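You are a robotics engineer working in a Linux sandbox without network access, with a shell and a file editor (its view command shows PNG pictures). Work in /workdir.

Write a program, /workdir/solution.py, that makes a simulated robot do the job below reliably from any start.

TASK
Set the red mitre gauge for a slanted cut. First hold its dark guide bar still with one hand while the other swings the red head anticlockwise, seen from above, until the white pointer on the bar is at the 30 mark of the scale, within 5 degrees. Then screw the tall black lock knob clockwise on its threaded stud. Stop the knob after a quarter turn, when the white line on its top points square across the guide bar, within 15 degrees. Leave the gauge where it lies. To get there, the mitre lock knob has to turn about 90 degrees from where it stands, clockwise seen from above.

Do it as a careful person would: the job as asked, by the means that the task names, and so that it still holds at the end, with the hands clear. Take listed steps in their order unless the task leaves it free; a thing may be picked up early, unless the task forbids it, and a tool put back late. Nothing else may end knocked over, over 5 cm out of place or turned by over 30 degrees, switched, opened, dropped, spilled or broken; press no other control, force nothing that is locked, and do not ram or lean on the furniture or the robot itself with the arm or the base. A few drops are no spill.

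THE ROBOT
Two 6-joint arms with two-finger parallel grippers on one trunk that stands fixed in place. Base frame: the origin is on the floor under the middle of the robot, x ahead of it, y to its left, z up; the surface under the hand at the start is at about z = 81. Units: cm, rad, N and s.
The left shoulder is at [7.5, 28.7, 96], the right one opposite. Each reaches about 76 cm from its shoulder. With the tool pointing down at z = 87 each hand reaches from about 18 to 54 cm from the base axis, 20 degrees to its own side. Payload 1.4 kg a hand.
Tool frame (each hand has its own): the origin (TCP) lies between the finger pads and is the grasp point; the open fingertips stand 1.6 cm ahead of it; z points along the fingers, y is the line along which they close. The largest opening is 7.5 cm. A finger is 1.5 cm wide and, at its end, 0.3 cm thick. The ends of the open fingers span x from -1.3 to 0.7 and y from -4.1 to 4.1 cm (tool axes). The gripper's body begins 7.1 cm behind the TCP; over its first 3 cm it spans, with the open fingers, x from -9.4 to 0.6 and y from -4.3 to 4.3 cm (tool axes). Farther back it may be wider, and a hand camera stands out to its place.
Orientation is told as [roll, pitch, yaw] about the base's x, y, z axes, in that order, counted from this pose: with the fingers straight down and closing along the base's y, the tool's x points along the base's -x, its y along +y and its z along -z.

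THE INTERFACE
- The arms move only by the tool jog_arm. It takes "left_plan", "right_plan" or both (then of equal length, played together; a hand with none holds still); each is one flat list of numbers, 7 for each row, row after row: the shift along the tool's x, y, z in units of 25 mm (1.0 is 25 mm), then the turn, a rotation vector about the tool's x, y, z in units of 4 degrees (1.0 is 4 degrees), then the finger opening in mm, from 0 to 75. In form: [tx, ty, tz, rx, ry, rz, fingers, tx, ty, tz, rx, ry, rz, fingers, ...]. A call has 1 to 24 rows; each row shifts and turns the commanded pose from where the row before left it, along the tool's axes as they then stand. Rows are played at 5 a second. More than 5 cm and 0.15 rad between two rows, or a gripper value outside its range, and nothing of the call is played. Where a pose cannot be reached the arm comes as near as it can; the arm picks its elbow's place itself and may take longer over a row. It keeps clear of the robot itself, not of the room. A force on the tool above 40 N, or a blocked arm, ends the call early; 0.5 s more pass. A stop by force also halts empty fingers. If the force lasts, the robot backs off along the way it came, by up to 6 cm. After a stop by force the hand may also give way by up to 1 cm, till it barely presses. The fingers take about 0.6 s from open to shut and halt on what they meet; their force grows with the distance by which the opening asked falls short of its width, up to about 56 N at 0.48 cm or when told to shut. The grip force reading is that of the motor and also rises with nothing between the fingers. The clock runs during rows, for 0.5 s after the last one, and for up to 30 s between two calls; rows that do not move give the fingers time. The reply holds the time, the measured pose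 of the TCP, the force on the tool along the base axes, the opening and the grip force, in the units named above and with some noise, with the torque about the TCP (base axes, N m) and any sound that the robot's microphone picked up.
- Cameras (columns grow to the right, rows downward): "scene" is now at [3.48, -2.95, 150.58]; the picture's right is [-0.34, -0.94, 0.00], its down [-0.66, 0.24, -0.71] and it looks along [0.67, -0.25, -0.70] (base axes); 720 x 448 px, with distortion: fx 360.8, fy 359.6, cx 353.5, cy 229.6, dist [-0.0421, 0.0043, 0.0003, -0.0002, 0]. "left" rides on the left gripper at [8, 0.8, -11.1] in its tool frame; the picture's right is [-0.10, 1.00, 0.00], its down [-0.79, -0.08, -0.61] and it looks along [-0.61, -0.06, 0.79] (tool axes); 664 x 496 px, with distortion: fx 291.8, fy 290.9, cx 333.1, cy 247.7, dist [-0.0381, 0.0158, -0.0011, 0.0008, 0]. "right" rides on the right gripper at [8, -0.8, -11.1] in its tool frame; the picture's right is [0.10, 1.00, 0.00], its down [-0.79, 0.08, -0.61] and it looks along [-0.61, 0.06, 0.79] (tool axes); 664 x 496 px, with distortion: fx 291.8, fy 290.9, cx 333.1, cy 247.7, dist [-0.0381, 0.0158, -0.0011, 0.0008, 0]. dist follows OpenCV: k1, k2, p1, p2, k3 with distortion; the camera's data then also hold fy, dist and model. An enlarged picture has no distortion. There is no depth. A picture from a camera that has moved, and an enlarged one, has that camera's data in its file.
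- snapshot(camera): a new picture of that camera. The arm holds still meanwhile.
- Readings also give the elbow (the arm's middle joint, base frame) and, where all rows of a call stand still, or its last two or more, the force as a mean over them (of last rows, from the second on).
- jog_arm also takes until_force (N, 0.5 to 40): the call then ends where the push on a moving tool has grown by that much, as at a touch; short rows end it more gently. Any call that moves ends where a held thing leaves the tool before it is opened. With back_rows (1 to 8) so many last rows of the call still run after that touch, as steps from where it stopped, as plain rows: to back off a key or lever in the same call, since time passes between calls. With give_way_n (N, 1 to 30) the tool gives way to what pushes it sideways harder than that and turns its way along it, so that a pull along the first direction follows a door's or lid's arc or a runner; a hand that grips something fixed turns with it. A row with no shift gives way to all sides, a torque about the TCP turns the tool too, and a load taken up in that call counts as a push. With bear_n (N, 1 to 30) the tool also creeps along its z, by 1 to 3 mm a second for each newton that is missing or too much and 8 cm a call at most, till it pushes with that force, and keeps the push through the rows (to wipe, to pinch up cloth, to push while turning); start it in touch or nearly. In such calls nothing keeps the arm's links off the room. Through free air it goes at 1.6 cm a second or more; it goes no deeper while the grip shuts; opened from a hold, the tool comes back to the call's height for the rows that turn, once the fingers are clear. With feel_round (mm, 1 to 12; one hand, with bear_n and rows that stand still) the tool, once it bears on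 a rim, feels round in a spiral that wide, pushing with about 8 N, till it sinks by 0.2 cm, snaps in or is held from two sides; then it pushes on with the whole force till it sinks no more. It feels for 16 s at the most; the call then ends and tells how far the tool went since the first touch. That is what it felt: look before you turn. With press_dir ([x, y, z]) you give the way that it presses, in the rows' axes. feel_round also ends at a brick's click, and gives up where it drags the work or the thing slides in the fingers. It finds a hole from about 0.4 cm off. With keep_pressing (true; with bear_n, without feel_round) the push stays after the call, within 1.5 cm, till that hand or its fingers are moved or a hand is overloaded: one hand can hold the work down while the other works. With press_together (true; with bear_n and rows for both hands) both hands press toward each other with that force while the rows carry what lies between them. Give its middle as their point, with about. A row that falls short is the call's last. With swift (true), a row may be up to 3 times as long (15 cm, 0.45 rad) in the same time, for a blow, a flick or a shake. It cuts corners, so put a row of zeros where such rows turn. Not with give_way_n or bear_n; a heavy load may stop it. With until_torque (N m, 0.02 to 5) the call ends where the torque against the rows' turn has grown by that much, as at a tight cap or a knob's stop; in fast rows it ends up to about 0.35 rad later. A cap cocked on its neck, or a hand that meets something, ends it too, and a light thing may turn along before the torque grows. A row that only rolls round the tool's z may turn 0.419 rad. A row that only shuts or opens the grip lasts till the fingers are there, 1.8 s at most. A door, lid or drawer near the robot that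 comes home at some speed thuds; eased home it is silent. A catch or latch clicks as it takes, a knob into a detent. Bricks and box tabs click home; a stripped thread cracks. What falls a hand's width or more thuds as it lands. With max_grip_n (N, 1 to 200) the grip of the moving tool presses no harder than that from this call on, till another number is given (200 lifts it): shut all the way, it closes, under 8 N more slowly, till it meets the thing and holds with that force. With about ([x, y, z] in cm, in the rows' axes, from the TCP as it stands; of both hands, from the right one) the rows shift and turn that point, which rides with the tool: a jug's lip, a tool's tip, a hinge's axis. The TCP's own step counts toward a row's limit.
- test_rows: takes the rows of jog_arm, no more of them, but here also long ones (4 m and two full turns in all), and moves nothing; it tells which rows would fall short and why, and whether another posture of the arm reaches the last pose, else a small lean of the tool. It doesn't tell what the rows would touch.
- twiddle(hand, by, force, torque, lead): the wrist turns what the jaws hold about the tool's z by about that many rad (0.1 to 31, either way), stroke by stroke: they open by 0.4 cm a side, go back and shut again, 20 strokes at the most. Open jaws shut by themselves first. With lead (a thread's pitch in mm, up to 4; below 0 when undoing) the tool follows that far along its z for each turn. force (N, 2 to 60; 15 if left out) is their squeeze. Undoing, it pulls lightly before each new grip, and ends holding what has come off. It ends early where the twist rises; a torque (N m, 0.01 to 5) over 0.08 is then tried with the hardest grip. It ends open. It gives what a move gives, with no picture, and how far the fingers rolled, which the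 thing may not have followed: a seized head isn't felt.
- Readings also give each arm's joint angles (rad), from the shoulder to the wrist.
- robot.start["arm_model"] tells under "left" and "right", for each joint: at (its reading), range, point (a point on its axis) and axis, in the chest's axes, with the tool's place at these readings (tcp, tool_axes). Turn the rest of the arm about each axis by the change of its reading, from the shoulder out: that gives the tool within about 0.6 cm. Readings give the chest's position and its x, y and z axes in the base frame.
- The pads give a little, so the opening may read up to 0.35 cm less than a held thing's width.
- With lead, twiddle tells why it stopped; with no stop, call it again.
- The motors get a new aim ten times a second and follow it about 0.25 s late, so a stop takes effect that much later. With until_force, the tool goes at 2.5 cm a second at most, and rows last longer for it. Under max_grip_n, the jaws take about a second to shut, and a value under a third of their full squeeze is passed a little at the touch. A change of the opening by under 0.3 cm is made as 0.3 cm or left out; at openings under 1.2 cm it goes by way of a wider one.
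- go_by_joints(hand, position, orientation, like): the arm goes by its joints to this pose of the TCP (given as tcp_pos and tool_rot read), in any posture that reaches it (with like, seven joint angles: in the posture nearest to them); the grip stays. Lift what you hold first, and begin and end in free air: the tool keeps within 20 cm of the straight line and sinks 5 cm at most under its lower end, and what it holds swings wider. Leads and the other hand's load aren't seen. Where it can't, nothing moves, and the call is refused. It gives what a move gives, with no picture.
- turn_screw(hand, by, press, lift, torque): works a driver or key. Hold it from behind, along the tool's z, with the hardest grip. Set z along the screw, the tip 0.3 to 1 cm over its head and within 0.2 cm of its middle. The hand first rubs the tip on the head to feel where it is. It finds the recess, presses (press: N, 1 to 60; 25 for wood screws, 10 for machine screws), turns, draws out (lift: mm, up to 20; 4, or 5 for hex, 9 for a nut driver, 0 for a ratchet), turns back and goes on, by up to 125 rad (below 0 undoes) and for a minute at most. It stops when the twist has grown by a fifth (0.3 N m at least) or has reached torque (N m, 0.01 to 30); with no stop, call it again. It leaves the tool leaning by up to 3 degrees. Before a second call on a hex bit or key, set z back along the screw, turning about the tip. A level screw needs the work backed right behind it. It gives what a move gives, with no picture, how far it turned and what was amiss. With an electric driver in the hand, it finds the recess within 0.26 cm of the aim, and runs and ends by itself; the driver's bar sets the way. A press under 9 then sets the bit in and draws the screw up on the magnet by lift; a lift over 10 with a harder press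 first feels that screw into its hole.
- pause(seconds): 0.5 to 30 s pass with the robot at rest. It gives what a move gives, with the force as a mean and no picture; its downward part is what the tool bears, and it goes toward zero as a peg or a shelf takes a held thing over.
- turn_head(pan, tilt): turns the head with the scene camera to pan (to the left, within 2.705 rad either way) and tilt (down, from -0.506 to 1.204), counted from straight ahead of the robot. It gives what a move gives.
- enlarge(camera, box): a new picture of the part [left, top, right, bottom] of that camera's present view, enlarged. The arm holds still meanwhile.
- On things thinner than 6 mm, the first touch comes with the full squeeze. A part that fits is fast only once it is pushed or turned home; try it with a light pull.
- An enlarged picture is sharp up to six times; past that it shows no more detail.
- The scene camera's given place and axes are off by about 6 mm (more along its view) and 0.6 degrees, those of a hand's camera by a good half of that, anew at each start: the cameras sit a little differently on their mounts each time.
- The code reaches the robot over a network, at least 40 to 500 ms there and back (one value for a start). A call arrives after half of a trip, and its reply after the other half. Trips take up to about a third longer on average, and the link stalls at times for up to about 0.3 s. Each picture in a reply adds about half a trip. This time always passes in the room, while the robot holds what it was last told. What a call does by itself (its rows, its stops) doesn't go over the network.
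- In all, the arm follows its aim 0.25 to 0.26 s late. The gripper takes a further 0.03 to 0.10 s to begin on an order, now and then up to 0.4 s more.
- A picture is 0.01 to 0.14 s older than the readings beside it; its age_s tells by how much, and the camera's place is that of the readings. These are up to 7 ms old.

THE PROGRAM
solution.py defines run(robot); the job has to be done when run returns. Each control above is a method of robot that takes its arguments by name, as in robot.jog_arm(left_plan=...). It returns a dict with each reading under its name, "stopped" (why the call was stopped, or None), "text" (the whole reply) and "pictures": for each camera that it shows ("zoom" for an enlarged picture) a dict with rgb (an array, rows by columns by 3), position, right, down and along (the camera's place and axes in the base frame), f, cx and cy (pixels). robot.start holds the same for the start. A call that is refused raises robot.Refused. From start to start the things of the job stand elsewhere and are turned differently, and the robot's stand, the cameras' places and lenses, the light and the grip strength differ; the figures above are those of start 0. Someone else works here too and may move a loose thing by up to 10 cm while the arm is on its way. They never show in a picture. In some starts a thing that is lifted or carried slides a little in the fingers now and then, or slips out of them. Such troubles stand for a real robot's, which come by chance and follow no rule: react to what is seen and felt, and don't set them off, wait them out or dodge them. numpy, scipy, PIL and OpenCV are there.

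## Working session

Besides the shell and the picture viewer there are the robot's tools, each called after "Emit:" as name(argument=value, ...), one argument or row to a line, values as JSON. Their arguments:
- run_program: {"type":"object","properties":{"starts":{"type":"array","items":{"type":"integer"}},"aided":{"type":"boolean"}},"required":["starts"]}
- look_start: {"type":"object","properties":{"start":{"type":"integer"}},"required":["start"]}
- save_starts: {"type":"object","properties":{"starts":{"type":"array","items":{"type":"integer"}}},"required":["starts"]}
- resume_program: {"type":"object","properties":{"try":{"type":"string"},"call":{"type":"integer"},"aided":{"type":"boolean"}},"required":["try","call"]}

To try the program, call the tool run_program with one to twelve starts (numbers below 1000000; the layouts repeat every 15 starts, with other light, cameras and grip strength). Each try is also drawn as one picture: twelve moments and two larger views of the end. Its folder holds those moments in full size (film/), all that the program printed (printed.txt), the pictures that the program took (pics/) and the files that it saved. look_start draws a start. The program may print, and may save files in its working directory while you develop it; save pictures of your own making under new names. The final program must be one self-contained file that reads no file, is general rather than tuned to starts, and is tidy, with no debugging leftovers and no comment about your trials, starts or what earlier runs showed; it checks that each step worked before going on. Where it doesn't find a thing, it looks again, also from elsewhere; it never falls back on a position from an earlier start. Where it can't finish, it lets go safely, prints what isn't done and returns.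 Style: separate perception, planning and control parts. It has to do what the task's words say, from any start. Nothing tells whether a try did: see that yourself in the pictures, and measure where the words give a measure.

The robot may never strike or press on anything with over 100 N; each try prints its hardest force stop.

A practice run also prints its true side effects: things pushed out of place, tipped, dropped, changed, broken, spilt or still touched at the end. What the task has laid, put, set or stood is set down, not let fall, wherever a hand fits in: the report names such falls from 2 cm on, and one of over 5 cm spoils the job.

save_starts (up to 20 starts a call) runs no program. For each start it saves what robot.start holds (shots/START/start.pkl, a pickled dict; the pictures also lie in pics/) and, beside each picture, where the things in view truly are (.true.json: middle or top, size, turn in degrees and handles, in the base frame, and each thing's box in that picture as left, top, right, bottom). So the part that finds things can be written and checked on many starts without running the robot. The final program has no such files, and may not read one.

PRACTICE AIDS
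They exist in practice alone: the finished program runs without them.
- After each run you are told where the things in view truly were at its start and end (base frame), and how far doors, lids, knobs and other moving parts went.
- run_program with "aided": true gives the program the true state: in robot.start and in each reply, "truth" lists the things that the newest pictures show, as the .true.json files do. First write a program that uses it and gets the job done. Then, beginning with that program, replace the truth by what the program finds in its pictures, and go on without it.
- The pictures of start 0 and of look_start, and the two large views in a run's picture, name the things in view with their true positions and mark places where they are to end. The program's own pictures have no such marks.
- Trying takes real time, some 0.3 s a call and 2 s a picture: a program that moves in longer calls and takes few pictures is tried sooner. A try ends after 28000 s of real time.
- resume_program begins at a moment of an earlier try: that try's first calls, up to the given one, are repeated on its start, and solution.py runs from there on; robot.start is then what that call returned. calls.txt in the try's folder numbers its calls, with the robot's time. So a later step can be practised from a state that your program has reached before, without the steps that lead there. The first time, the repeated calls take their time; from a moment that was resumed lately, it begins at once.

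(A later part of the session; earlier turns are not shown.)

Emit:
resume_program(
  try="runs/007_start13",
  call=24,
)

```text
start 13: the program ran to its end; ended at 46 s after 10 calls; force stops 0; side effects: mitre gauge is still touched; picture: runs/008_start13/film.png
truly, at the start (base frame, cm): mitre gauge middle [36.4, -12.2, 81.4], turned 130.0 degrees; mitre head middle [38.0, -14.2, 83.4], turned to 0.0 degrees (shut 0.0, open 45.0); mitre lock knob middle [40.5, -17.2, 87.0], turned to 0.0 degrees (shut 0.0, open 120.0); left fence knob middle [35.6, -17.0, 84.8], turned to 120.0 degrees (shut 0.0, open 120.0); mitre fence middle [35.9, -11.7, 84.4], slid to 0.0 (shut 0.0, open 5.0); right fence knob middle [41.1, -12.4, 84.8], turned to 120.0 degrees (shut 0.0, open 120.0); sharpener crank middle [50.9, -40.0, 89.7], turned to 0.0 degrees (shut 0.0, open 360.0); shavings drawer middle [57.0, -39.5, 82.8], slid to 0.0 (shut 0.0, open 4.0); pencil middle [30.0, 40.0, 81.4], turned -90.0 degrees
truly, at the end (base frame, cm): mitre gauge middle [36.4, -12.2, 81.4], turned 129.0 degrees; mitre head middle [38.1, -14.2, 83.4], turned to 0.1 degrees (shut 0.0, open 45.0); mitre lock knob middle [40.6, -17.2, 87.0], turned to 0.0 degrees (shut 0.0, open 120.0); left fence knob middle [35.7, -16.9, 84.8], turned to 120.0 degrees (shut 0.0, open 120.0); mitre fence middle [36.0, -11.6, 84.4], slid to -0.0 (shut 0.0, open 5.0); sharpener crank middle [50.9, -40.0, 89.7], turned to 0.0 degrees (shut 0.0, open 360.0); shavings drawer middle [57.0, -39.5, 82.8], slid to 0.0 (shut 0.0, open 4.0); pencil middle [75.0, -20.0, 81.4], turned -90.0 degrees; pencil middle [30.0, 40.0, 81.4], turned -90.0 degrees; steel rod middle [64.0, -53.2, 81.5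], turned -5.0 degrees
truly, parts that move: mitre head turns from 0 (shut) to 45 (open) degrees: 0 at the start, 0 to 0.2 on the way, 0.1 at the end; mitre lock knob turns from 0 (shut) to 120 (open) degrees: 0 at the start, 0 to 0 on the way, 0 at the end; left fence knob turns from 0 (shut) to 120 (open) degrees: 120 at the start, 120 to 120 on the way, 120 at the end; mitre fence slides from 0 (shut) to 50 (open) mm: 0 at the start, 0 to 0 on the way, -0 at the end; right fence knob turns from 0 (shut) to 120 (open) degrees: 120 at the start, 120 to 120 on the way, 120 at the end; sharpener crank turns from 0 (shut) to 360 (open) degrees: 0 at the start, 0 to 0 on the way, 0 at the end; shavings drawer slides from 0 (shut) to 40 (open) mm: 0 at the start, 0 to 0 on the way, 0 at the end
8.67]
 [ 0.79  0.61 -0.05 -4.37]
 [-0.06 -0.01 -1.   82.86]
 [ 0.    0.    0.    1.  ]] [[ -0.92  -0.36   0.13  33.67]
 [ -0.36   0.93   0.05 -25.89]
 [ -0.14   0.    -0.99  92.52]
 [  0.     0.     0.     1.  ]] (np.float64(2.36), -1, -60)
[0, 0, -1] every row is in reach
[-1, 1, 0] right hand would fall short: row 8, 9, 10, 11, 12, 13, 14, 15, 16, 17, 18, 19, 20, 21, 22, 23, 24 (row 8: the arm would meet the other arm; short by 0.5 cm and 0.0 rad; no clear posture reaches the last pose from here; it does with the tool turned by [0.471, -0.209, 0.052] rad about the base axes)
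[0, 1, 0] right hand would fall short: row 7, 8, 9, 10, 11, 12, 13, 14, 15, 16, 17, 18, 19, 20, 21, 22, 23, 24 (row 7: the arm would meet the other arm; short by 0.4 cm and 0.0 rad; no clear posture reaches the last pose from here)
[1, 1, 0] right hand would fall short: row 20, 21, 22, 23, 24 (row 20: the arm would meet the other arm; short by 0.4 cm and 0.0 rad; another posture of the arm reaches the last pose)
[-1, 0, 0] every row is in reach
{'stopped': None, 'time': 43.2, "right joints allow a turn about the tool's z of": [1.92, -0.175], 'pictures': {}} [ 0.09  0.02 -0.02] (np.float64(0.54), -1, -60)
{'stopped': None, 'time': 44.3, 'right hand out of reach, approached as far as the arm can': 'row 2 (row 2: the arm would meet the other arm; short by 0.8 cm and 0.0 rad)', "right joints allow a turn about the tool's z of": [1.745, 0.0], 'pictures': {}} [-0.03 -1.58  0.57] (np.float64(0.04), -1, -60)
{'stopped': None, 'time': 45.3, 'right hand out of reach, approached as far as the arm can': 'row 1 (row 1: the arm would meet the other arm; short by 0.9 cm and 0.0 rad)', "right joints allow a turn about the tool's z of": [1.745, 0.0], 'pictures': {}} [ 0.  -2.4  0.9] (np.float64(0.04), -1, -60)
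{'stopped': None, 'time': 46.2, 'right hand out of reach, approached as far as the arm can': 'row 1 (row 1: the arm would meet the other arm; short by 0.8 cm and 0.0 rad)', "right joints allow a turn about the tool's z of": [1.745, 0.0], 'pictures': {}} [-0.01 -2.4   0.89] (np.float64(0.04), -1, -60)
22, 0.0, 1.951, 0.925, 1.553, -0.103]
right_elbow: [10.99, -28.61, 122.2]
right hand out of reach, approached as far as the arm can: row 1 (row 1: the arm would meet the other arm; short by 0.8 cm and 0.0 rad)
right joints allow a turn about the tool's z of: [1.745, 0.0]
chest position: [-0.0, -0.01, 96.0]
chest axes: [[1.0, 0.0, 0.0], [0.0, 1.0, 0.0], [0.0, 0.0, 1.0]]
head pan, tilt: [0.0, 0.981]
```

```bash
cd /workdir && ls . src dev runs && cat src/a_geometry.py
```

```text
.:
dev
pics
runs
shots
solution.py
src
start0

dev:
a.png
b.png
ba.py
cal_out.pkl
common.py
crop.py
exp1.py
exp2.py
exp_cal.py
handgrid.py
kin.py
t1.py
t2.py
t3.py
t4.py
t5.py
t6.py
tools_list.py

runs:
002_start4
003_start4
004_start4
005_start1
005_start7
005_start9
007_start13
008_start13

src:
a_geometry.py
b_perception.py
d_control.py
"""Set a mitre gauge to 30 degrees and screw its lock knob a quarter turn.

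Parts: geometry (the gauge and the arms), perception, planning, control, and run().
Lengths are in cm and angles in rad. A pose is a 4 x 4 matrix in the base frame.
"""
from dataclasses import dataclass, replace
from itertools import product

import cv2
import numpy as np
from scipy.spatial.transform import Rotation

# ======================================================================================
# Geometry
# ======================================================================================

DEG = np.pi / 180
UP = np.array([0.0, 0.0, 1.0])
HANDS = ("left", "right")
FINGERS_DOWN = np.diag([-1.0, 1.0, -1.0])
BENCH_Z = 81.0


def turn(axis, angle):
    """The rotation matrix for an angle about a unit axis."""
    x, y, z = axis
    skew = np.array([[0, -z, y], [z, 0, -x], [-y, x, 0]])
    return np.eye(3) + np.sin(angle) * skew + (1 - np.cos(angle)) * skew @ skew


def from_rotvec(vector):
    angle = np.linalg.norm(vector)
    return turn(np.asarray(vector) / angle, angle) if angle > 1e-12 else np.eye(3)


def to_rotvec(matrix):
    return Rotation.from_matrix(matrix).as_rotvec()


def pose_of(rotation=None, position=(0.0, 0.0, 0.0)):
    pose = np.eye(4)
    if rotation is not None:
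        pose[:3, :3] = rotation
    pose[:3, 3] = position
    return pose


def about(centre, rotation):
    """The motion that turns everything about a point."""
    return pose_of(rotation, centre - rotation @ centre)


def shifted(pose, shift):
    return pose_of(pose[:3, :3], pose[:3, 3] + shift)


def place(pose, points):
    return np.asarray(points, float) @ pose[:3, :3].T + pose[:3, 3]


def wrap(angle):
    return (angle + np.pi) % (2 * np.pi) - np.pi


def unit(vectors):
    return vectors / np.maximum(np.linalg.norm(vectors, axis=-1, keepdims=True), 1e-9)


def cross(a, b):
    return np.array([a[1] * b[2] - a[2] * b[1], a[2] * b[0] - a[0] * b[2], a[0] * b[1] - a[1] * b[0]])


def angle_about(axis, a, b):
    """The turn about a unit axis that brings a round to b."""
    return np.arctan2(axis @ cross(a, b), a @ b - (a @ axis) * (b @ axis))


# ---- The gauge. Its frame lies on the bench under the pivot, x along the bar's long end.

BENCH, RED, METAL, BAR, BLACK, WHITE = range(6)
BAR_WIDTH, BAR_HEIGHT, BAR_ENDS = 1.9, 0.9, (-14.0, 16.0)
DISC_RADIUS, DISC_TOP = 9.0, 1.7
UPRIGHT_BACK, UPRIGHT_TOP = -0.5, 5.5
FENCE_BACK, FENCE_FRONT, FENCE_TOP = 0.8, 2.6, 5.8
KNOB_AT, KNOB_RADIUS, KNOB_TOP = np.array([-5.5, 0.0, 0.0]), 1.47, 9.0


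class Prism:
    """An upright convex solid on the bar, the head or the knob."""

    def __init__(self, part, outline, low, high, colour, side_colour=None):
        self.part, self.low, self.high = part, low, high
        self.outline = np.array(outline, float)
        sides = np.roll(self.outline, -1, 0) - self.outline
        outward = unit(np.c_[sides[:, 1], -sides[:, 0]])
        self.normals = np.vstack([UP, -UP, np.c_[outward, np.zeros(len(outward))]])
        self.offsets = np.r_[high, -low, (outward * self.outline).sum(1)]
        side_colour = colour if side_colour is None else side_colour
        self.colours = np.array([colour] + [side_colour] * (len(outward) + 1))

    def edges(self):
        for a, b in zip(self.outline, np.roll(self.outline, -1, 0)):
            yield np.r_[a, self.high], np.r_[b, self.high]
            yield np.r_[a, self.low], np.r_[b, self.low]
            if self.high - self.low > 2:
                yield np.r_[a, self.low], np.r_[a, self.high]


def rectangle(x0, x1, y0, y1):
    return [(x0, y0), (x1, y0), (x1, y1), (x0, y1)]


def arc(radius, first, last, count):
    angles = np.linspace(first, last, count) * DEG
    return radius * np.c_[np.cos(angles), np.sin(angles)]


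SOLIDS = [
    Prism("bar", rectangle(*BAR_ENDS, -BAR_WIDTH / 2, BAR_WIDTH / 2), 0, BAR_HEIGHT, BAR, BLACK),
    Prism("bar", rectangle(-14.0, -12.2, -3, 3), 0, 0.25, METAL, BENCH),
    Prism("head", arc(DISC_RADIUS, 90, 270, 25), 1.0, DISC_TOP, RED),
    Prism("head", rectangle(UPRIGHT_BACK, FENCE_BACK, -9, 9), 1.0, UPRIGHT_TOP, RED),
    Prism("head", rectangle(FENCE_BACK, FENCE_FRONT, -20, 16.7), 1.0, FENCE_TOP, METAL),
    Prism("head", rectangle(FENCE_BACK, FENCE_FRONT, 16.7, 20.3), 1.0, FENCE_TOP, BLACK),
    Prism("knob", arc(KNOB_RADIUS, 0, 315, 8), 6.2, KNOB_TOP - 0.3, BLACK),
    Prism("knob", arc(0.8, 0, 315, 8), 1.9, 6.2, BLACK),
    Prism("knob", arc(1.1, 0, 315, 8), DISC_TOP, 1.9, METAL),
]
FENCE_KNOBS = [Prism("head", rectangle(-2.8, UPRIGHT_BACK, y - 1.1, y + 1.1), 2.7, 4.9, BLACK)
               for y in (-3.6, 3.6)]
WHITE_LINES = [("head", np.r_[a, DISC_TOP], np.r_[b, DISC_TOP])
               for a, b in zip(arc(8.25, 135, 225, 7), arc(8.85, 135, 225, 7))]
WHITE_LINES += [("bar", np.array([-10.4, 0, BAR_HEIGHT]), np.array([-9.5, 0, BAR_HEIGHT])),
                ("knob", np.array([-1.15, 0, KNOB_TOP]), np.array([-0.1, 0, KNOB_TOP]))]


@dataclass(frozen=True)
class Gauge:
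    """The bar's pose, the head's swing (anticlockwise) and the knob's turn (clockwise)."""
    pose: np.ndarray
    swing: float = 0.0
    screw: float = 0.0

    def frame(self, part):
        if part == "head":
            return self.pose @ pose_of(turn(UP, self.swing))
        if part == "knob":
            return self.pose @ pose_of(turn(UP, -self.screw), KNOB_AT)
        return self.pose

    @property
    def pivot(self):
        return self.pose[:3, 3]

    @property
    def yaw(self):
        return np.arctan2(self.pose[1, 0], self.pose[0, 0])

    def moved(self, motion):
        return replace(self, pose=motion @ self.pose)

    def distance(self, points):
        """How far each point is from the gauge, a little short near corners."""
        nearest = np.full(len(points), np.inf)
        for solid in SOLIDS + FENCE_KNOBS:
            local = place(np.linalg.inv(self.frame(solid.part)), points)
            beyond = local @ solid.normals.T - solid.offsets
            upward, sideways = beyond[:, :2].max(1), beyond[:, 2:].max(1)
            corner = (upward > 0) & (sideways > 0)
            gap = np.where(corner, np.hypot(upward, sideways), np.maximum(upward, sideways))
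            nearest = np.minimum(nearest, gap)
        return nearest


# ---- The arms, with spheres (x, y, z, radius) for their bulk.

TIP_AHEAD = 1.6
FULL_OPENING = 7.5


def finger_spheres():
    """One finger in the tool frame, its pad on the plane y = 0."""
    spheres = []
    for z, radius, back in [(1.3, 0.3, -0.7), (0.6, 0.35, -1.3), (-0.2, 0.45, -1.9),
                            (-1.1, 0.6, -2.7), (-2.2, 0.85, -3.8), (-3.5, 1.3, -5.8),
                            (-5.2, 1.7, -9.5)]:
        count = int(np.ceil((0.7 - back - 2 * radius) / (1.3 * radius))) + 1
        spheres += [(x, radius, z, radius) for x in np.linspace(0.7 - radius, back + radius, count)]
    return np.array(spheres)


FINGER = finger_spheres()
GRIPPER_BODY = np.array(
    [(x, y, -7.8, 2.0) for x in (-7.6, -4.4, -1.2) for y in (-2.9, 0, 2.9)]
    + [(-4.4, 0, z, 3.2) for z in (-11, -14, -17)]
    + [(x, 0, -13, 1.0) for x in (0, 2, 4, 6)])
CAMERA_BODY = np.array([(8.8, 0, -12.2, 2.2)])


def hand_spheres(tool, opening, camera=True):
    finger = FINGER + [0, opening / 2, 0, 0]
    local = np.vstack([finger, finger * [1, -1, 1, 1], GRIPPER_BODY] + [CAMERA_BODY] * camera)
    return np.c_[place(tool, local[:, :3]), local[:, 3]]


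class Arm:
    """The kinematics of one arm, from the model that the robot gives."""
    MOVING = [0, 1, 3, 4, 5, 6]

    def __init__(self, start, hand):
        model = start["arm_model"][hand]
        chest = pose_of(np.array(start["chest axes"]).T, start["chest position"])
        self.home = np.array(model["at"])[self.MOVING]
        self.limits = np.array(model["range"])[self.MOVING]
        self.points = place(chest, model["point"])[self.MOVING]
        self.axes = unit((np.array(model["axis"]) @ chest[:3, :3].T)[self.MOVING])
        tool_axes = Rotation.from_matrix(np.array(model["tool_axes"]).T).as_matrix()
        self.tool = chest @ pose_of(tool_axes, model["tcp"])

    def forward(self, joints):
        """The tool's pose, and a point and the axis of each joint."""
        rotation, shift = np.eye(3), np.zeros(3)
        points, axes = np.empty((6, 3)), np.empty((6, 3))
        for k in range(6):
            points[k], axes[k] = rotation @ self.points[k] + shift, rotation @ self.axes[k]
            rotation = rotation @ turn(self.axes[k], joints[k] - self.home[k])
            shift = points[k] - rotation @ self.points[k]
        return pose_of(rotation, shift) @ self.tool, points, axes

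    def inverse(self, goal):
        """The joint angles that reach a pose, in their ranges or not, or None. The first joint
        swings the plane that the next three pitch in; the last two axes cross at the wrist."""
        base, shoulder, elbow, hinge = self.points[:4]
        swing_axis, pitch_axis, _, _, swivel_axis, roll_axis = self.axes
        wrist = self.points[5] + roll_axis * (roll_axis @ (self.points[4] - self.points[5]))
        motion = goal @ np.linalg.inv(self.tool)
        swing = angle_about(swing_axis, wrist - base, place(motion, wrist) - base)
        motion = about(base, turn(swing_axis, -swing)) @ motion
        pointing = motion[:3, :3] @ roll_axis
        at_home = angle_about(swivel_axis, pitch_axis, roll_axis)
        swivel = np.sign(at_home) * np.arccos(np.clip(pitch_axis @ pointing, -1, 1)) - at_home
        pitch = angle_about(pitch_axis, turn(swivel_axis, swivel) @ roll_axis, pointing)
        left_over = (turn(pitch_axis, pitch) @ turn(swivel_axis, swivel)).T @ motion[:3, :3]
        roll = angle_about(roll_axis, swivel_axis, left_over @ swivel_axis)
        span = place(motion, wrist) - turn(pitch_axis, pitch) @ (wrist - hinge) - shoulder
        upper, fore = elbow - shoulder, hinge - elbow
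        cosine = ((span @ span - upper @ upper - fore @ fore)
                  / (2 * np.linalg.norm(upper) * np.linalg.norm(fore)))
        if abs(cosine) > 0.999:
            return None
        bent = angle_about(pitch_axis, upper, fore)
        bend = np.sign(bent) * np.arccos(cosine) - bent
        lift = angle_about(pitch_axis, upper + turn(pitch_axis, bend) @ fore, span)
        return wrap(self.home + [swing, lift, bend, pitch - lift - bend, swivel, roll])

    def slack(self, joints):
        """How far the joint nearest to its end is from it."""
        return min((joints - self.limits[:, 0]).min(), (self.limits[:, 1] - joints).min())

    def link_spheres(self, joints):
        _, points, axes = self.forward(joints)
        shoulder, elbow, wrist, swivel = points[1:5]
        motor = swivel + 2.5 * unit(swivel - points[5] - axes[5] * (axes[5] @ (swivel - points[5])))
        centres = np.vstack([np.linspace(shoulder, elbow, 5), np.linspace(elbow, wrist, 6)[1:],
                             swivel, motor])
        return np.c_[centres, [4.5] * 4 + [6.5, 6.5, 5.5, 4.5, 4.5, 4.5, 3.8, 3.8]]


class TrueArm:
    """An arm with what is known of its errors: an offset on each joint's reading and a shift,
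    kept by a Kalman filter that the hand's camera feeds."""

    def __init__(self, start, hand):
        self.model = Arm(start, hand)
        self.offsets, self.shift = np.zeros(6), np.zeros(3)
        self.covariance = np.diag(np.r_[np.array([1.2, 2, 3, 4, 3, 4]) * DEG, 1, 1, 1] ** 2)
        self.last_seen = self.model.home

    def tool(self, joints):
        return shifted(self.model.forward(joints + self.offsets)[0], self.shift)

    def reach(self, goal, slack=0.0):
        """The joint readings at which the tool truly has this pose, or None."""
        joints = self.model.inverse(shifted(goal, -self.shift))
        if joints is None or self.model.slack(joints - self.offsets) < slack:
            return None
        return joints - self.offsets

    def spheres(self, joints, opening):
        links = self.model.link_spheres(joints + self.offsets) + np.r_[self.shift, 0]
        return np.vstack([hand_spheres(self.tool(joints), opening), links])

    def learn(self, joints, seen, noise):
        """Take in a pose at which the tool was seen, with the covariance of that sighting."""
        travel = min(np.linalg.norm(joints - self.last_seen), 1.5)
        self.covariance += np.diag(np.r_[[0.15 * DEG + 0.5 * DEG * travel] * 6,
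                                         [0.15 + 0.15 * travel] * 3] ** 2)
        self.last_seen = joints
        tool, points, axes = self.model.forward(joints + self.offsets)
        slope = np.block([[np.cross(axes, tool[:3, 3] - points).T, np.eye(3)],
                          [axes.T, np.zeros((3, 3))]])
        miss = np.r_[seen[:3, 3] - tool[:3, 3] - self.shift, to_rotvec(seen[:3, :3] @ tool[:3, :3].T)]
        gain = self.covariance @ slope.T @ np.linalg.inv(slope @ self.covariance @ slope.T + noise)
        change = gain @ miss
        self.offsets, self.shift = self.offsets + change[:6], self.shift + change[6:]
        self.covariance = (np.eye(9) - gain @ slope) @ self.covariance
```

```bash
cd /workdir && cat src/b_perception.py
```

```text
# ======================================================================================
# Perception
# ======================================================================================

def camera_pose(picture):
    axes = np.array([picture["right"], picture["down"], picture["along"]], float).T
    return pose_of(Rotation.from_matrix(axes).as_matrix(), picture["position"])


class View:
    """A picture with its camera, and the part of it that the robot may hide."""

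    def __init__(self, picture, camera=None):
        camera = camera_pose(picture) if camera is None else camera
        self.centre, self.axes = camera[:3, 3], camera[:3, :3].T
        self.focal = np.array([picture["f"], picture.get("fy", picture["f"])], float)
        self.middle = np.array([picture["cx"], picture["cy"]], float)
        self.lens = np.array(picture.get("dist", np.zeros(5)), float)
        rgb = cv2.GaussianBlur(np.asarray(picture["rgb"], np.float32), (0, 0), 0.8)
        red, green, blue = cv2.split(rgb)
        self.light = np.log(rgb.mean(2) + 12)
        self.redness = (red - green - 0.5 * np.maximum(green - blue, 0)) / (red + green + 20)
        self.blueness = (blue - red) / (blue + red + 20)
        self.size = np.array(self.light.shape[::-1])
        self.hidden = np.zeros(self.light.shape, np.uint8)

    def depth(self, points):
        return (points - self.centre) @ self.axes[2]

    def project(self, points):
        local = (points - self.centre) @ self.axes.T
        flat = local[..., :2] / np.maximum(local[..., 2:], 0.5)
        x, y = flat[..., 0], flat[..., 1]
        square = np.minimum(x * x + y * y, 3.0)
        k1, k2, p1, p2, k3 = self.lens
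        radial = 1 + square * (k1 + square * (k2 + square * k3))
        bent = np.stack([x * radial + 2 * p1 * x * y + p2 * (square + 2 * x * x),
                         y * radial + 2 * p2 * x * y + p1 * (square + 2 * y * y)], -1)
        return bent * self.focal + self.middle

    def on_level(self, pixel, height):
        """The point at a height that a pixel shows, leaving out the lens's slight distortion."""
        ray = np.r_[(np.asarray(pixel) - self.middle) / self.focal, 1.0] @ self.axes
        return self.centre + ray * (height - self.centre[2]) / min(ray[2], -1e-3)

    def hide(self, spheres, margin):
        around = Rotation.create_group("I").apply([0.3, 0.5, 0.81])
        for *centre, radius in spheres:
            surface = centre + (radius + margin) * around
            surface = surface[self.depth(surface) > 1.0]
            if len(surface) > 2:
                corners = np.clip(self.project(surface), -5000, 5000).astype(np.int32)
                cv2.fillConvexPoly(self.hidden, cv2.convexHull(corners), 1)

    def shows(self, pixels):
        inside = ((pixels >= 2) & (pixels < self.size - 2)).all(-1)
        return inside & (self.read(self.hidden, pixels, cv2.INTER_NEAREST) == 0)

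    @staticmethod
    def read(image, pixels, how=cv2.INTER_LINEAR):
        grid = np.asarray(pixels, np.float32)
        rows = grid.reshape(-1, grid.shape[-2], 2)
        values = cv2.remap(image, rows, None, how, borderMode=cv2.BORDER_REPLICATE)
        return values.reshape(grid.shape[:-1])


def first_hit(gauge, eye, targets):
    """Along the rays from the eye (0) through the targets (1): where each meets the gauge,
    and in what colour. The fence's knobs are modelled only roughly and give the colour -1."""
    reach, colour = np.full(len(targets), np.inf), np.full(len(targets), BENCH)
    for solid in SOLIDS + FENCE_KNOBS:
        to_local = np.linalg.inv(gauge.frame(solid.part))
        origin = place(to_local, eye)
        rate = (place(to_local, targets) - origin) @ solid.normals.T
        rate[np.abs(rate) < 1e-9] = 1e-9
        crossing = (solid.offsets - solid.normals @ origin) / rate
        entries = np.where(rate < 0, crossing, -np.inf)
        entry, leave = entries.max(1), np.where(rate > 0, crossing, np.inf).min(1)
        hit = (entry < leave) & (entry > 0) & (entry < reach)
        reach[hit] = entry[hit]
        colour[hit] = -1 if solid in FENCE_KNOBS else solid.colours[entries.argmax(1)[hit]]
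    return reach, colour


class Outline:
    """Points along the gauge's edges and white lines, each in the frame of its part."""
    SPACING = 0.4

    def __init__(self):
        pieces = [(solid.part, a, b, False) for solid in SOLIDS for a, b in solid.edges()]
        pieces += [(part, a, b, True) for part, a, b in WHITE_LINES]
        rows = []
        for part, a, b, is_line in pieces:
            count = 4 if is_line else max(1, round(np.linalg.norm(b - a) / self.SPACING))
            rows += [(part, a + (b - a) * (k + 0.5) / count, unit(b - a), is_line)
                     for k in range(count)]
        self.parts, self.points, self.directions, self.is_line = map(np.array, zip(*rows))

    def placed(self, gauge, chosen, along=0.0):
        local = self.points[chosen] + along * self.directions[chosen]
        points = np.empty_like(local)
        for part in ("bar", "head", "knob"):
            on_part = self.parts[chosen] == part
            points[on_part] = place(gauge.frame(part), local[on_part])
        return points


OUTLINE = Outline()
BRIGHTNESS_RANK = np.array([1, 1, 2, 1, 0])


def visible_edges(view, gauge):
    """The outline's points that should show: their numbers, pixels, normals in the picture,
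    the colours behind and ahead of them along the normal, and the pixels per cm there."""
    every = np.arange(len(OUTLINE.points))
    points = OUTLINE.placed(gauge, every)
    tangent = OUTLINE.placed(gauge, every, 0.1) - points
    sight = points - view.centre
    across = unit(np.cross(tangent, sight))
    pixels = view.project(points)
    along = unit(view.project(points + tangent) - pixels)
    normals = np.c_[-along[:, 1], along[:, 0]]
    across *= np.sign(((view.project(points + 0.1 * across) - pixels) * normals).sum(1))[:, None]
    reach_behind, behind = first_hit(gauge, view.centre, points - 0.1 * across)
    reach_ahead, ahead = first_hit(gauge, view.centre, points + 0.1 * across)
    covered = (1 - np.minimum(reach_behind, reach_ahead)) * np.linalg.norm(sight, axis=1) > 0.4
    good = (~covered & view.shows(pixels) & (view.depth(points) > 3) & (behind >= 0) & (ahead >= 0)
            & (OUTLINE.is_line | (behind != ahead)))
    behind[OUTLINE.is_line] = ahead[OUTLINE.is_line] = WHITE
    scale = view.focal[0] / view.depth(points)
    return every[good], pixels[good], normals[good], behind[good], ahead[good], scale[good]


def match_edges(view, pixels, normals, behind, ahead, scale, radius):
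    """Search along each normal for the expected edge: its offset in pixels and its strength."""
    span = np.maximum(radius * scale, 3.0)
    offsets = span[:, None] * np.linspace(-1, 1, 25)
    centres = pixels[:, None] + offsets[..., None] * normals[:, None]
    is_line = behind == WHITE
    half = np.where(is_line, np.maximum(0.16 * scale, 2.0), np.maximum(span / 9, 1.3))
    step = (half[:, None] * normals)[:, None]
    side = (0.13 * scale[:, None] * np.c_[normals[:, 1], -normals[:, 0]])[:, None]

    def smooth(image, at):
        return sum(view.read(image, at + k * side) for k in (-1, 0, 1)) / 3

    def rise(image):
        return smooth(image, centres + step) - smooth(image, centres - step)

    lighter = rise(view.light)
    response = np.zeros_like(offsets)
    red = (behind == RED) | (ahead == RED)
    rank = np.sign(BRIGHTNESS_RANK[np.minimum(ahead, BLACK)]
                   - BRIGHTNESS_RANK[np.minimum(behind, BLACK)])
    response[red] = (rise(view.redness) * np.where(ahead == RED, 1, -1)[:, None] / 0.12)[red]
    plain = ~red & (rank != 0)
    response[plain] = (lighter * rank[:, None] / 0.35)[plain]
    faint = ~red & (rank == 0)
    bluer = rise(view.blueness) * np.where(ahead == BAR, 1, -1)[:, None]
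    response[faint] = (bluer / 0.09 + np.abs(lighter) / 0.7)[faint]
    ridge = view.read(view.light, centres) - np.maximum(view.read(view.light, centres + step),
                                                        view.read(view.light, centres - step))
    response[is_line] = ridge[is_line] / 0.15
    response *= view.shows(centres)
    best = (response * np.exp(-0.7 * (offsets / span[:, None]) ** 2)).argmax(1).clip(1, 23)
    rows = np.arange(len(best))
    before, peak, after = (response[rows, best + k] for k in (-1, 0, 1))
    fraction = 0.5 * (before - after) / np.minimum(before - 2 * peak + after, -1e-6)
    return offsets[rows, best] + fraction.clip(-1, 1) * span / 12, peak


@dataclass(frozen=True)
class Fit:
    """A gauge fitted to a picture."""
    gauge: Gauge
    matched: int            # edge points that lie where the model has them
    share: float            # their share of those that should show
    on_bar: int             # those of them that are on the bar
    covariance: np.ndarray  # of the shift, the turn and the swing


def refine(view, gauge, centre, spread, radii=(1.2, 0.9, 0.6, 0.4, 0.3, 0.2, 0.15), first=None):
    """Fit the gauge's edges to the picture. The unknowns are a shift, a turn about centre and
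    the swing; spread tells how far each may lie from the given gauge."""
    def varied(change):
        motion = shifted(about(centre, from_rotvec(change[3:6])), change[:3])
        return replace(gauge.moved(motion), swing=gauge.swing + change[6])

    change = np.zeros(7) if first is None else np.array(first, float)
    prior = np.diag(1 / np.asarray(spread, float) ** 2)
    for radius in radii:
        chosen, pixels, normals, behind, ahead, scale = visible_edges(view, varied(change))
        if len(chosen) < 15:
            return None
        offset, strength = match_edges(view, pixels, normals, behind, ahead, scale, radius)
        slope = np.stack([((view.project(OUTLINE.placed(varied(change + 1e-4 * step), chosen))
                            - pixels) * normals).sum(1) / 1e-4 for step in np.eye(7)], 1)
        trust = np.clip(strength - 0.2, 0, 1) / (0.06 * scale + 0.8) ** 2 / 2
        update = np.zeros(7)
        for tolerance in (0.6, 0.4, 0.3, 0.25, 0.25):
            miss = offset - slope @ update
            weight = trust / (1 + (miss / np.maximum(tolerance * radius * scale, 0.7)) ** 2) ** 2
            information = slope.T @ (weight[:, None] * slope) + prior
            update = np.linalg.solve(information, slope.T @ (weight * offset) - prior @ change)
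        change = change + update
    found = (np.abs(offset - slope @ update) < np.maximum(0.08 * scale, 1.3)) & (strength > 0.35)
    return Fit(varied(change), int(found.sum()), found.mean(),
               int((found & (OUTLINE.parts[chosen] == "bar")).sum()), np.linalg.inv(information))


def surface_points():
    """Spots on the head that are red, that are bright, and that lie just off the red."""
    def level(outline, height):
        return np.c_[outline, np.full(len(outline), height)]

    def row(x, first, last, count):
        return np.c_[np.full(count, x), np.linspace(first, last, count)]

    red = np.vstack([level(arc(8.2, 100, 260, 22), DISC_TOP), level(arc(6.8, 105, 255, 14), DISC_TOP),
                     level(row(0.0, -8.3, 8.3, 22), UPRIGHT_TOP)])
    bright = level(row(1.7, -18, 16, 40), FENCE_TOP)
    off = np.vstack([level(arc(10.2, 95, 265, 22), 1.3), level(row(1.9, -9, 9, 12), FENCE_TOP),
                     level(row(-0.2, 10, 12, 4), UPRIGHT_TOP), level(row(-0.2, -12, -10, 4), UPRIGHT_TOP)])
    return red, bright, off


def rough_head(view, pivot, reach, yaws):
    """Try the head at places round a pivot and at these yaws: the best score, pivot and yaw."""
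    red, bright, off = surface_points()
    is_red = np.clip((view.redness - 0.1) / 0.08, 0, 1) * 2 - 1
    is_bright = np.clip((view.light - np.median(view.light) - 0.15) / 0.45, 0, 1) * (is_red < 0) * 2 - 1
    steps = np.arange(-reach, reach + 0.01, 0.6)
    pivots = pivot + np.array([(x, y, 0) for x in steps for y in steps])
    best = (-np.inf, pivot, 0.0)
    for yaw in yaws:
        score = 0
        for spots, image, worth in ((red, is_red, 0.5), (bright, is_bright, 0.25), (off, -is_red, 0.25)):
            pixels = view.project(pivots[:, None] + spots @ turn(UP, yaw).T)
            score = score + worth * (view.read(image.astype(np.float32), pixels) * view.shows(pixels)).mean(1)
        if score.max() > best[0]:
            best = (score.max(), pivots[score.argmax()], yaw)
    return best


def search_heads(view):
    """Places and yaws of red things that look like the head, the likeliest first."""
    mask = cv2.morphologyEx((view.redness > 0.15).astype(np.uint8), cv2.MORPH_CLOSE, np.ones((5, 5)))
    _, _, stats, middles = cv2.connectedComponentsWithStats(mask)
    found = []
    for k in 1 + np.argsort(-stats[1:, cv2.CC_STAT_AREA])[:10]:
        spot = view.on_level(middles[k], BENCH_Z + 2.5)
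        area = stats[k, cv2.CC_STAT_AREA] * (view.depth(spot) / view.focal[0]) ** 2
        if area > 12 and np.hypot(*spot[:2]) < 110:
            found.append(rough_head(view, np.r_[spot[:2], BENCH_Z], 7.2, np.arange(0, 360, 6) * DEG))
    return sorted((head for head in found if head[0] > 0.35), key=lambda head: -head[0])


def read_knob(view, gauge):
    """The knob's turn from the white line on its top, or None where that doesn't show."""
    top = place(gauge.pose, KNOB_AT + KNOB_TOP * UP)
    rim = top + np.c_[arc(1.3, 0, 315, 8), np.zeros(8)]
    if not view.shows(view.project(rim)).all() or unit(view.centre - top)[2] < 0.25:
        return None
    turns = np.arange(-180, 180) * DEG
    outward = np.c_[-np.cos(turns), np.sin(turns), 0 * turns] @ gauge.pose[:3, :3].T
    sideways = np.cross(UP, outward)[:, None]
    line = outward[:, None] * np.linspace(0.1, 1.1, 9)[:, None]
    best = np.full(len(turns), -np.inf)
    for x, y in product(np.linspace(-0.3, 0.3, 11), repeat=2):
        middle, left, right = (view.read(view.light, view.project(top + [x, y, 0] + line + k * sideways))
                               for k in (0, 0.28, -0.28))
        contrast = middle - np.maximum(left, right)
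        best = np.maximum(best, 0.6 * contrast.mean(1) + 0.4 * contrast.min(1) - 0.5 * (x * x + y * y))
    others = np.abs(wrap(turns - turns[best.argmax()])) > 45 * DEG
    if best.max() < 0.15 or best[others].max() > 0.7 * best.max():
        return None
    return turns[best.argmax()]


# The edges of a fully open finger that its camera sees, in the tool frame.
FINGER_EDGES = [((0.88, 3.75, 1.3), (0.52, 4.57, -1.16), 14), ((0.52, 4.57, -1.16), (0.59, 5.42, -3.41), 14),
                ((0.59, 5.42, -3.41), (0.65, 6.0, -4.98), 6), ((-0.29, 3.67, 1.48), (-4.51, 3.93, -3.02), 24),
                ((0.79, 3.91, -0.87), (0.87, 4.1, -5.52), 10), ((0.87, 4.1, -5.52), (-1.54, 4.16, -5.47), 8)]


def true_mount(pictures, mount):
    """A hand camera's pose in the tool frame, corrected by where the open fingers show."""
    points = np.vstack([np.linspace(a, b, 2 * n + 1)[1::2] for a, b, n in FINGER_EDGES])
    ahead = points + np.vstack([[0.01 * np.subtract(b, a)] * n for a, b, n in FINGER_EDGES])
    points, ahead = (np.vstack([side, side * [1, -1, 1]]) for side in (points, ahead))
    views = [View(picture, mount) for picture in pictures]
    along = unit(views[0].project(ahead) - views[0].project(points))
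    normal = 1.2 * np.c_[-along[:, 1], along[:, 0]]

    def rise(image, pixels):
        return sum(View.read(image, pixels + normal + k * along)
                   - View.read(image, pixels - normal + k * along) for k in (-2, 0, 2)) / 3

    shift = np.zeros(3)
    for half, count in ((1.2, 17), (0.2, 11)):
        shifts = shift + np.array(list(product(np.linspace(-half, half, count), repeat=3)))
        pixels = views[0].project(points - shifts[:, None])
        edge = np.array([np.hypot(rise(view.light, pixels) / 0.12, rise(view.blueness, pixels) / 0.035)
                         for view in views])
        shift = shifts[((edge / (1 + edge)).mean((0, 2)) - 0.02 * (shifts ** 2).sum(1)).argmax()]
    return shifted(mount, shift)
```

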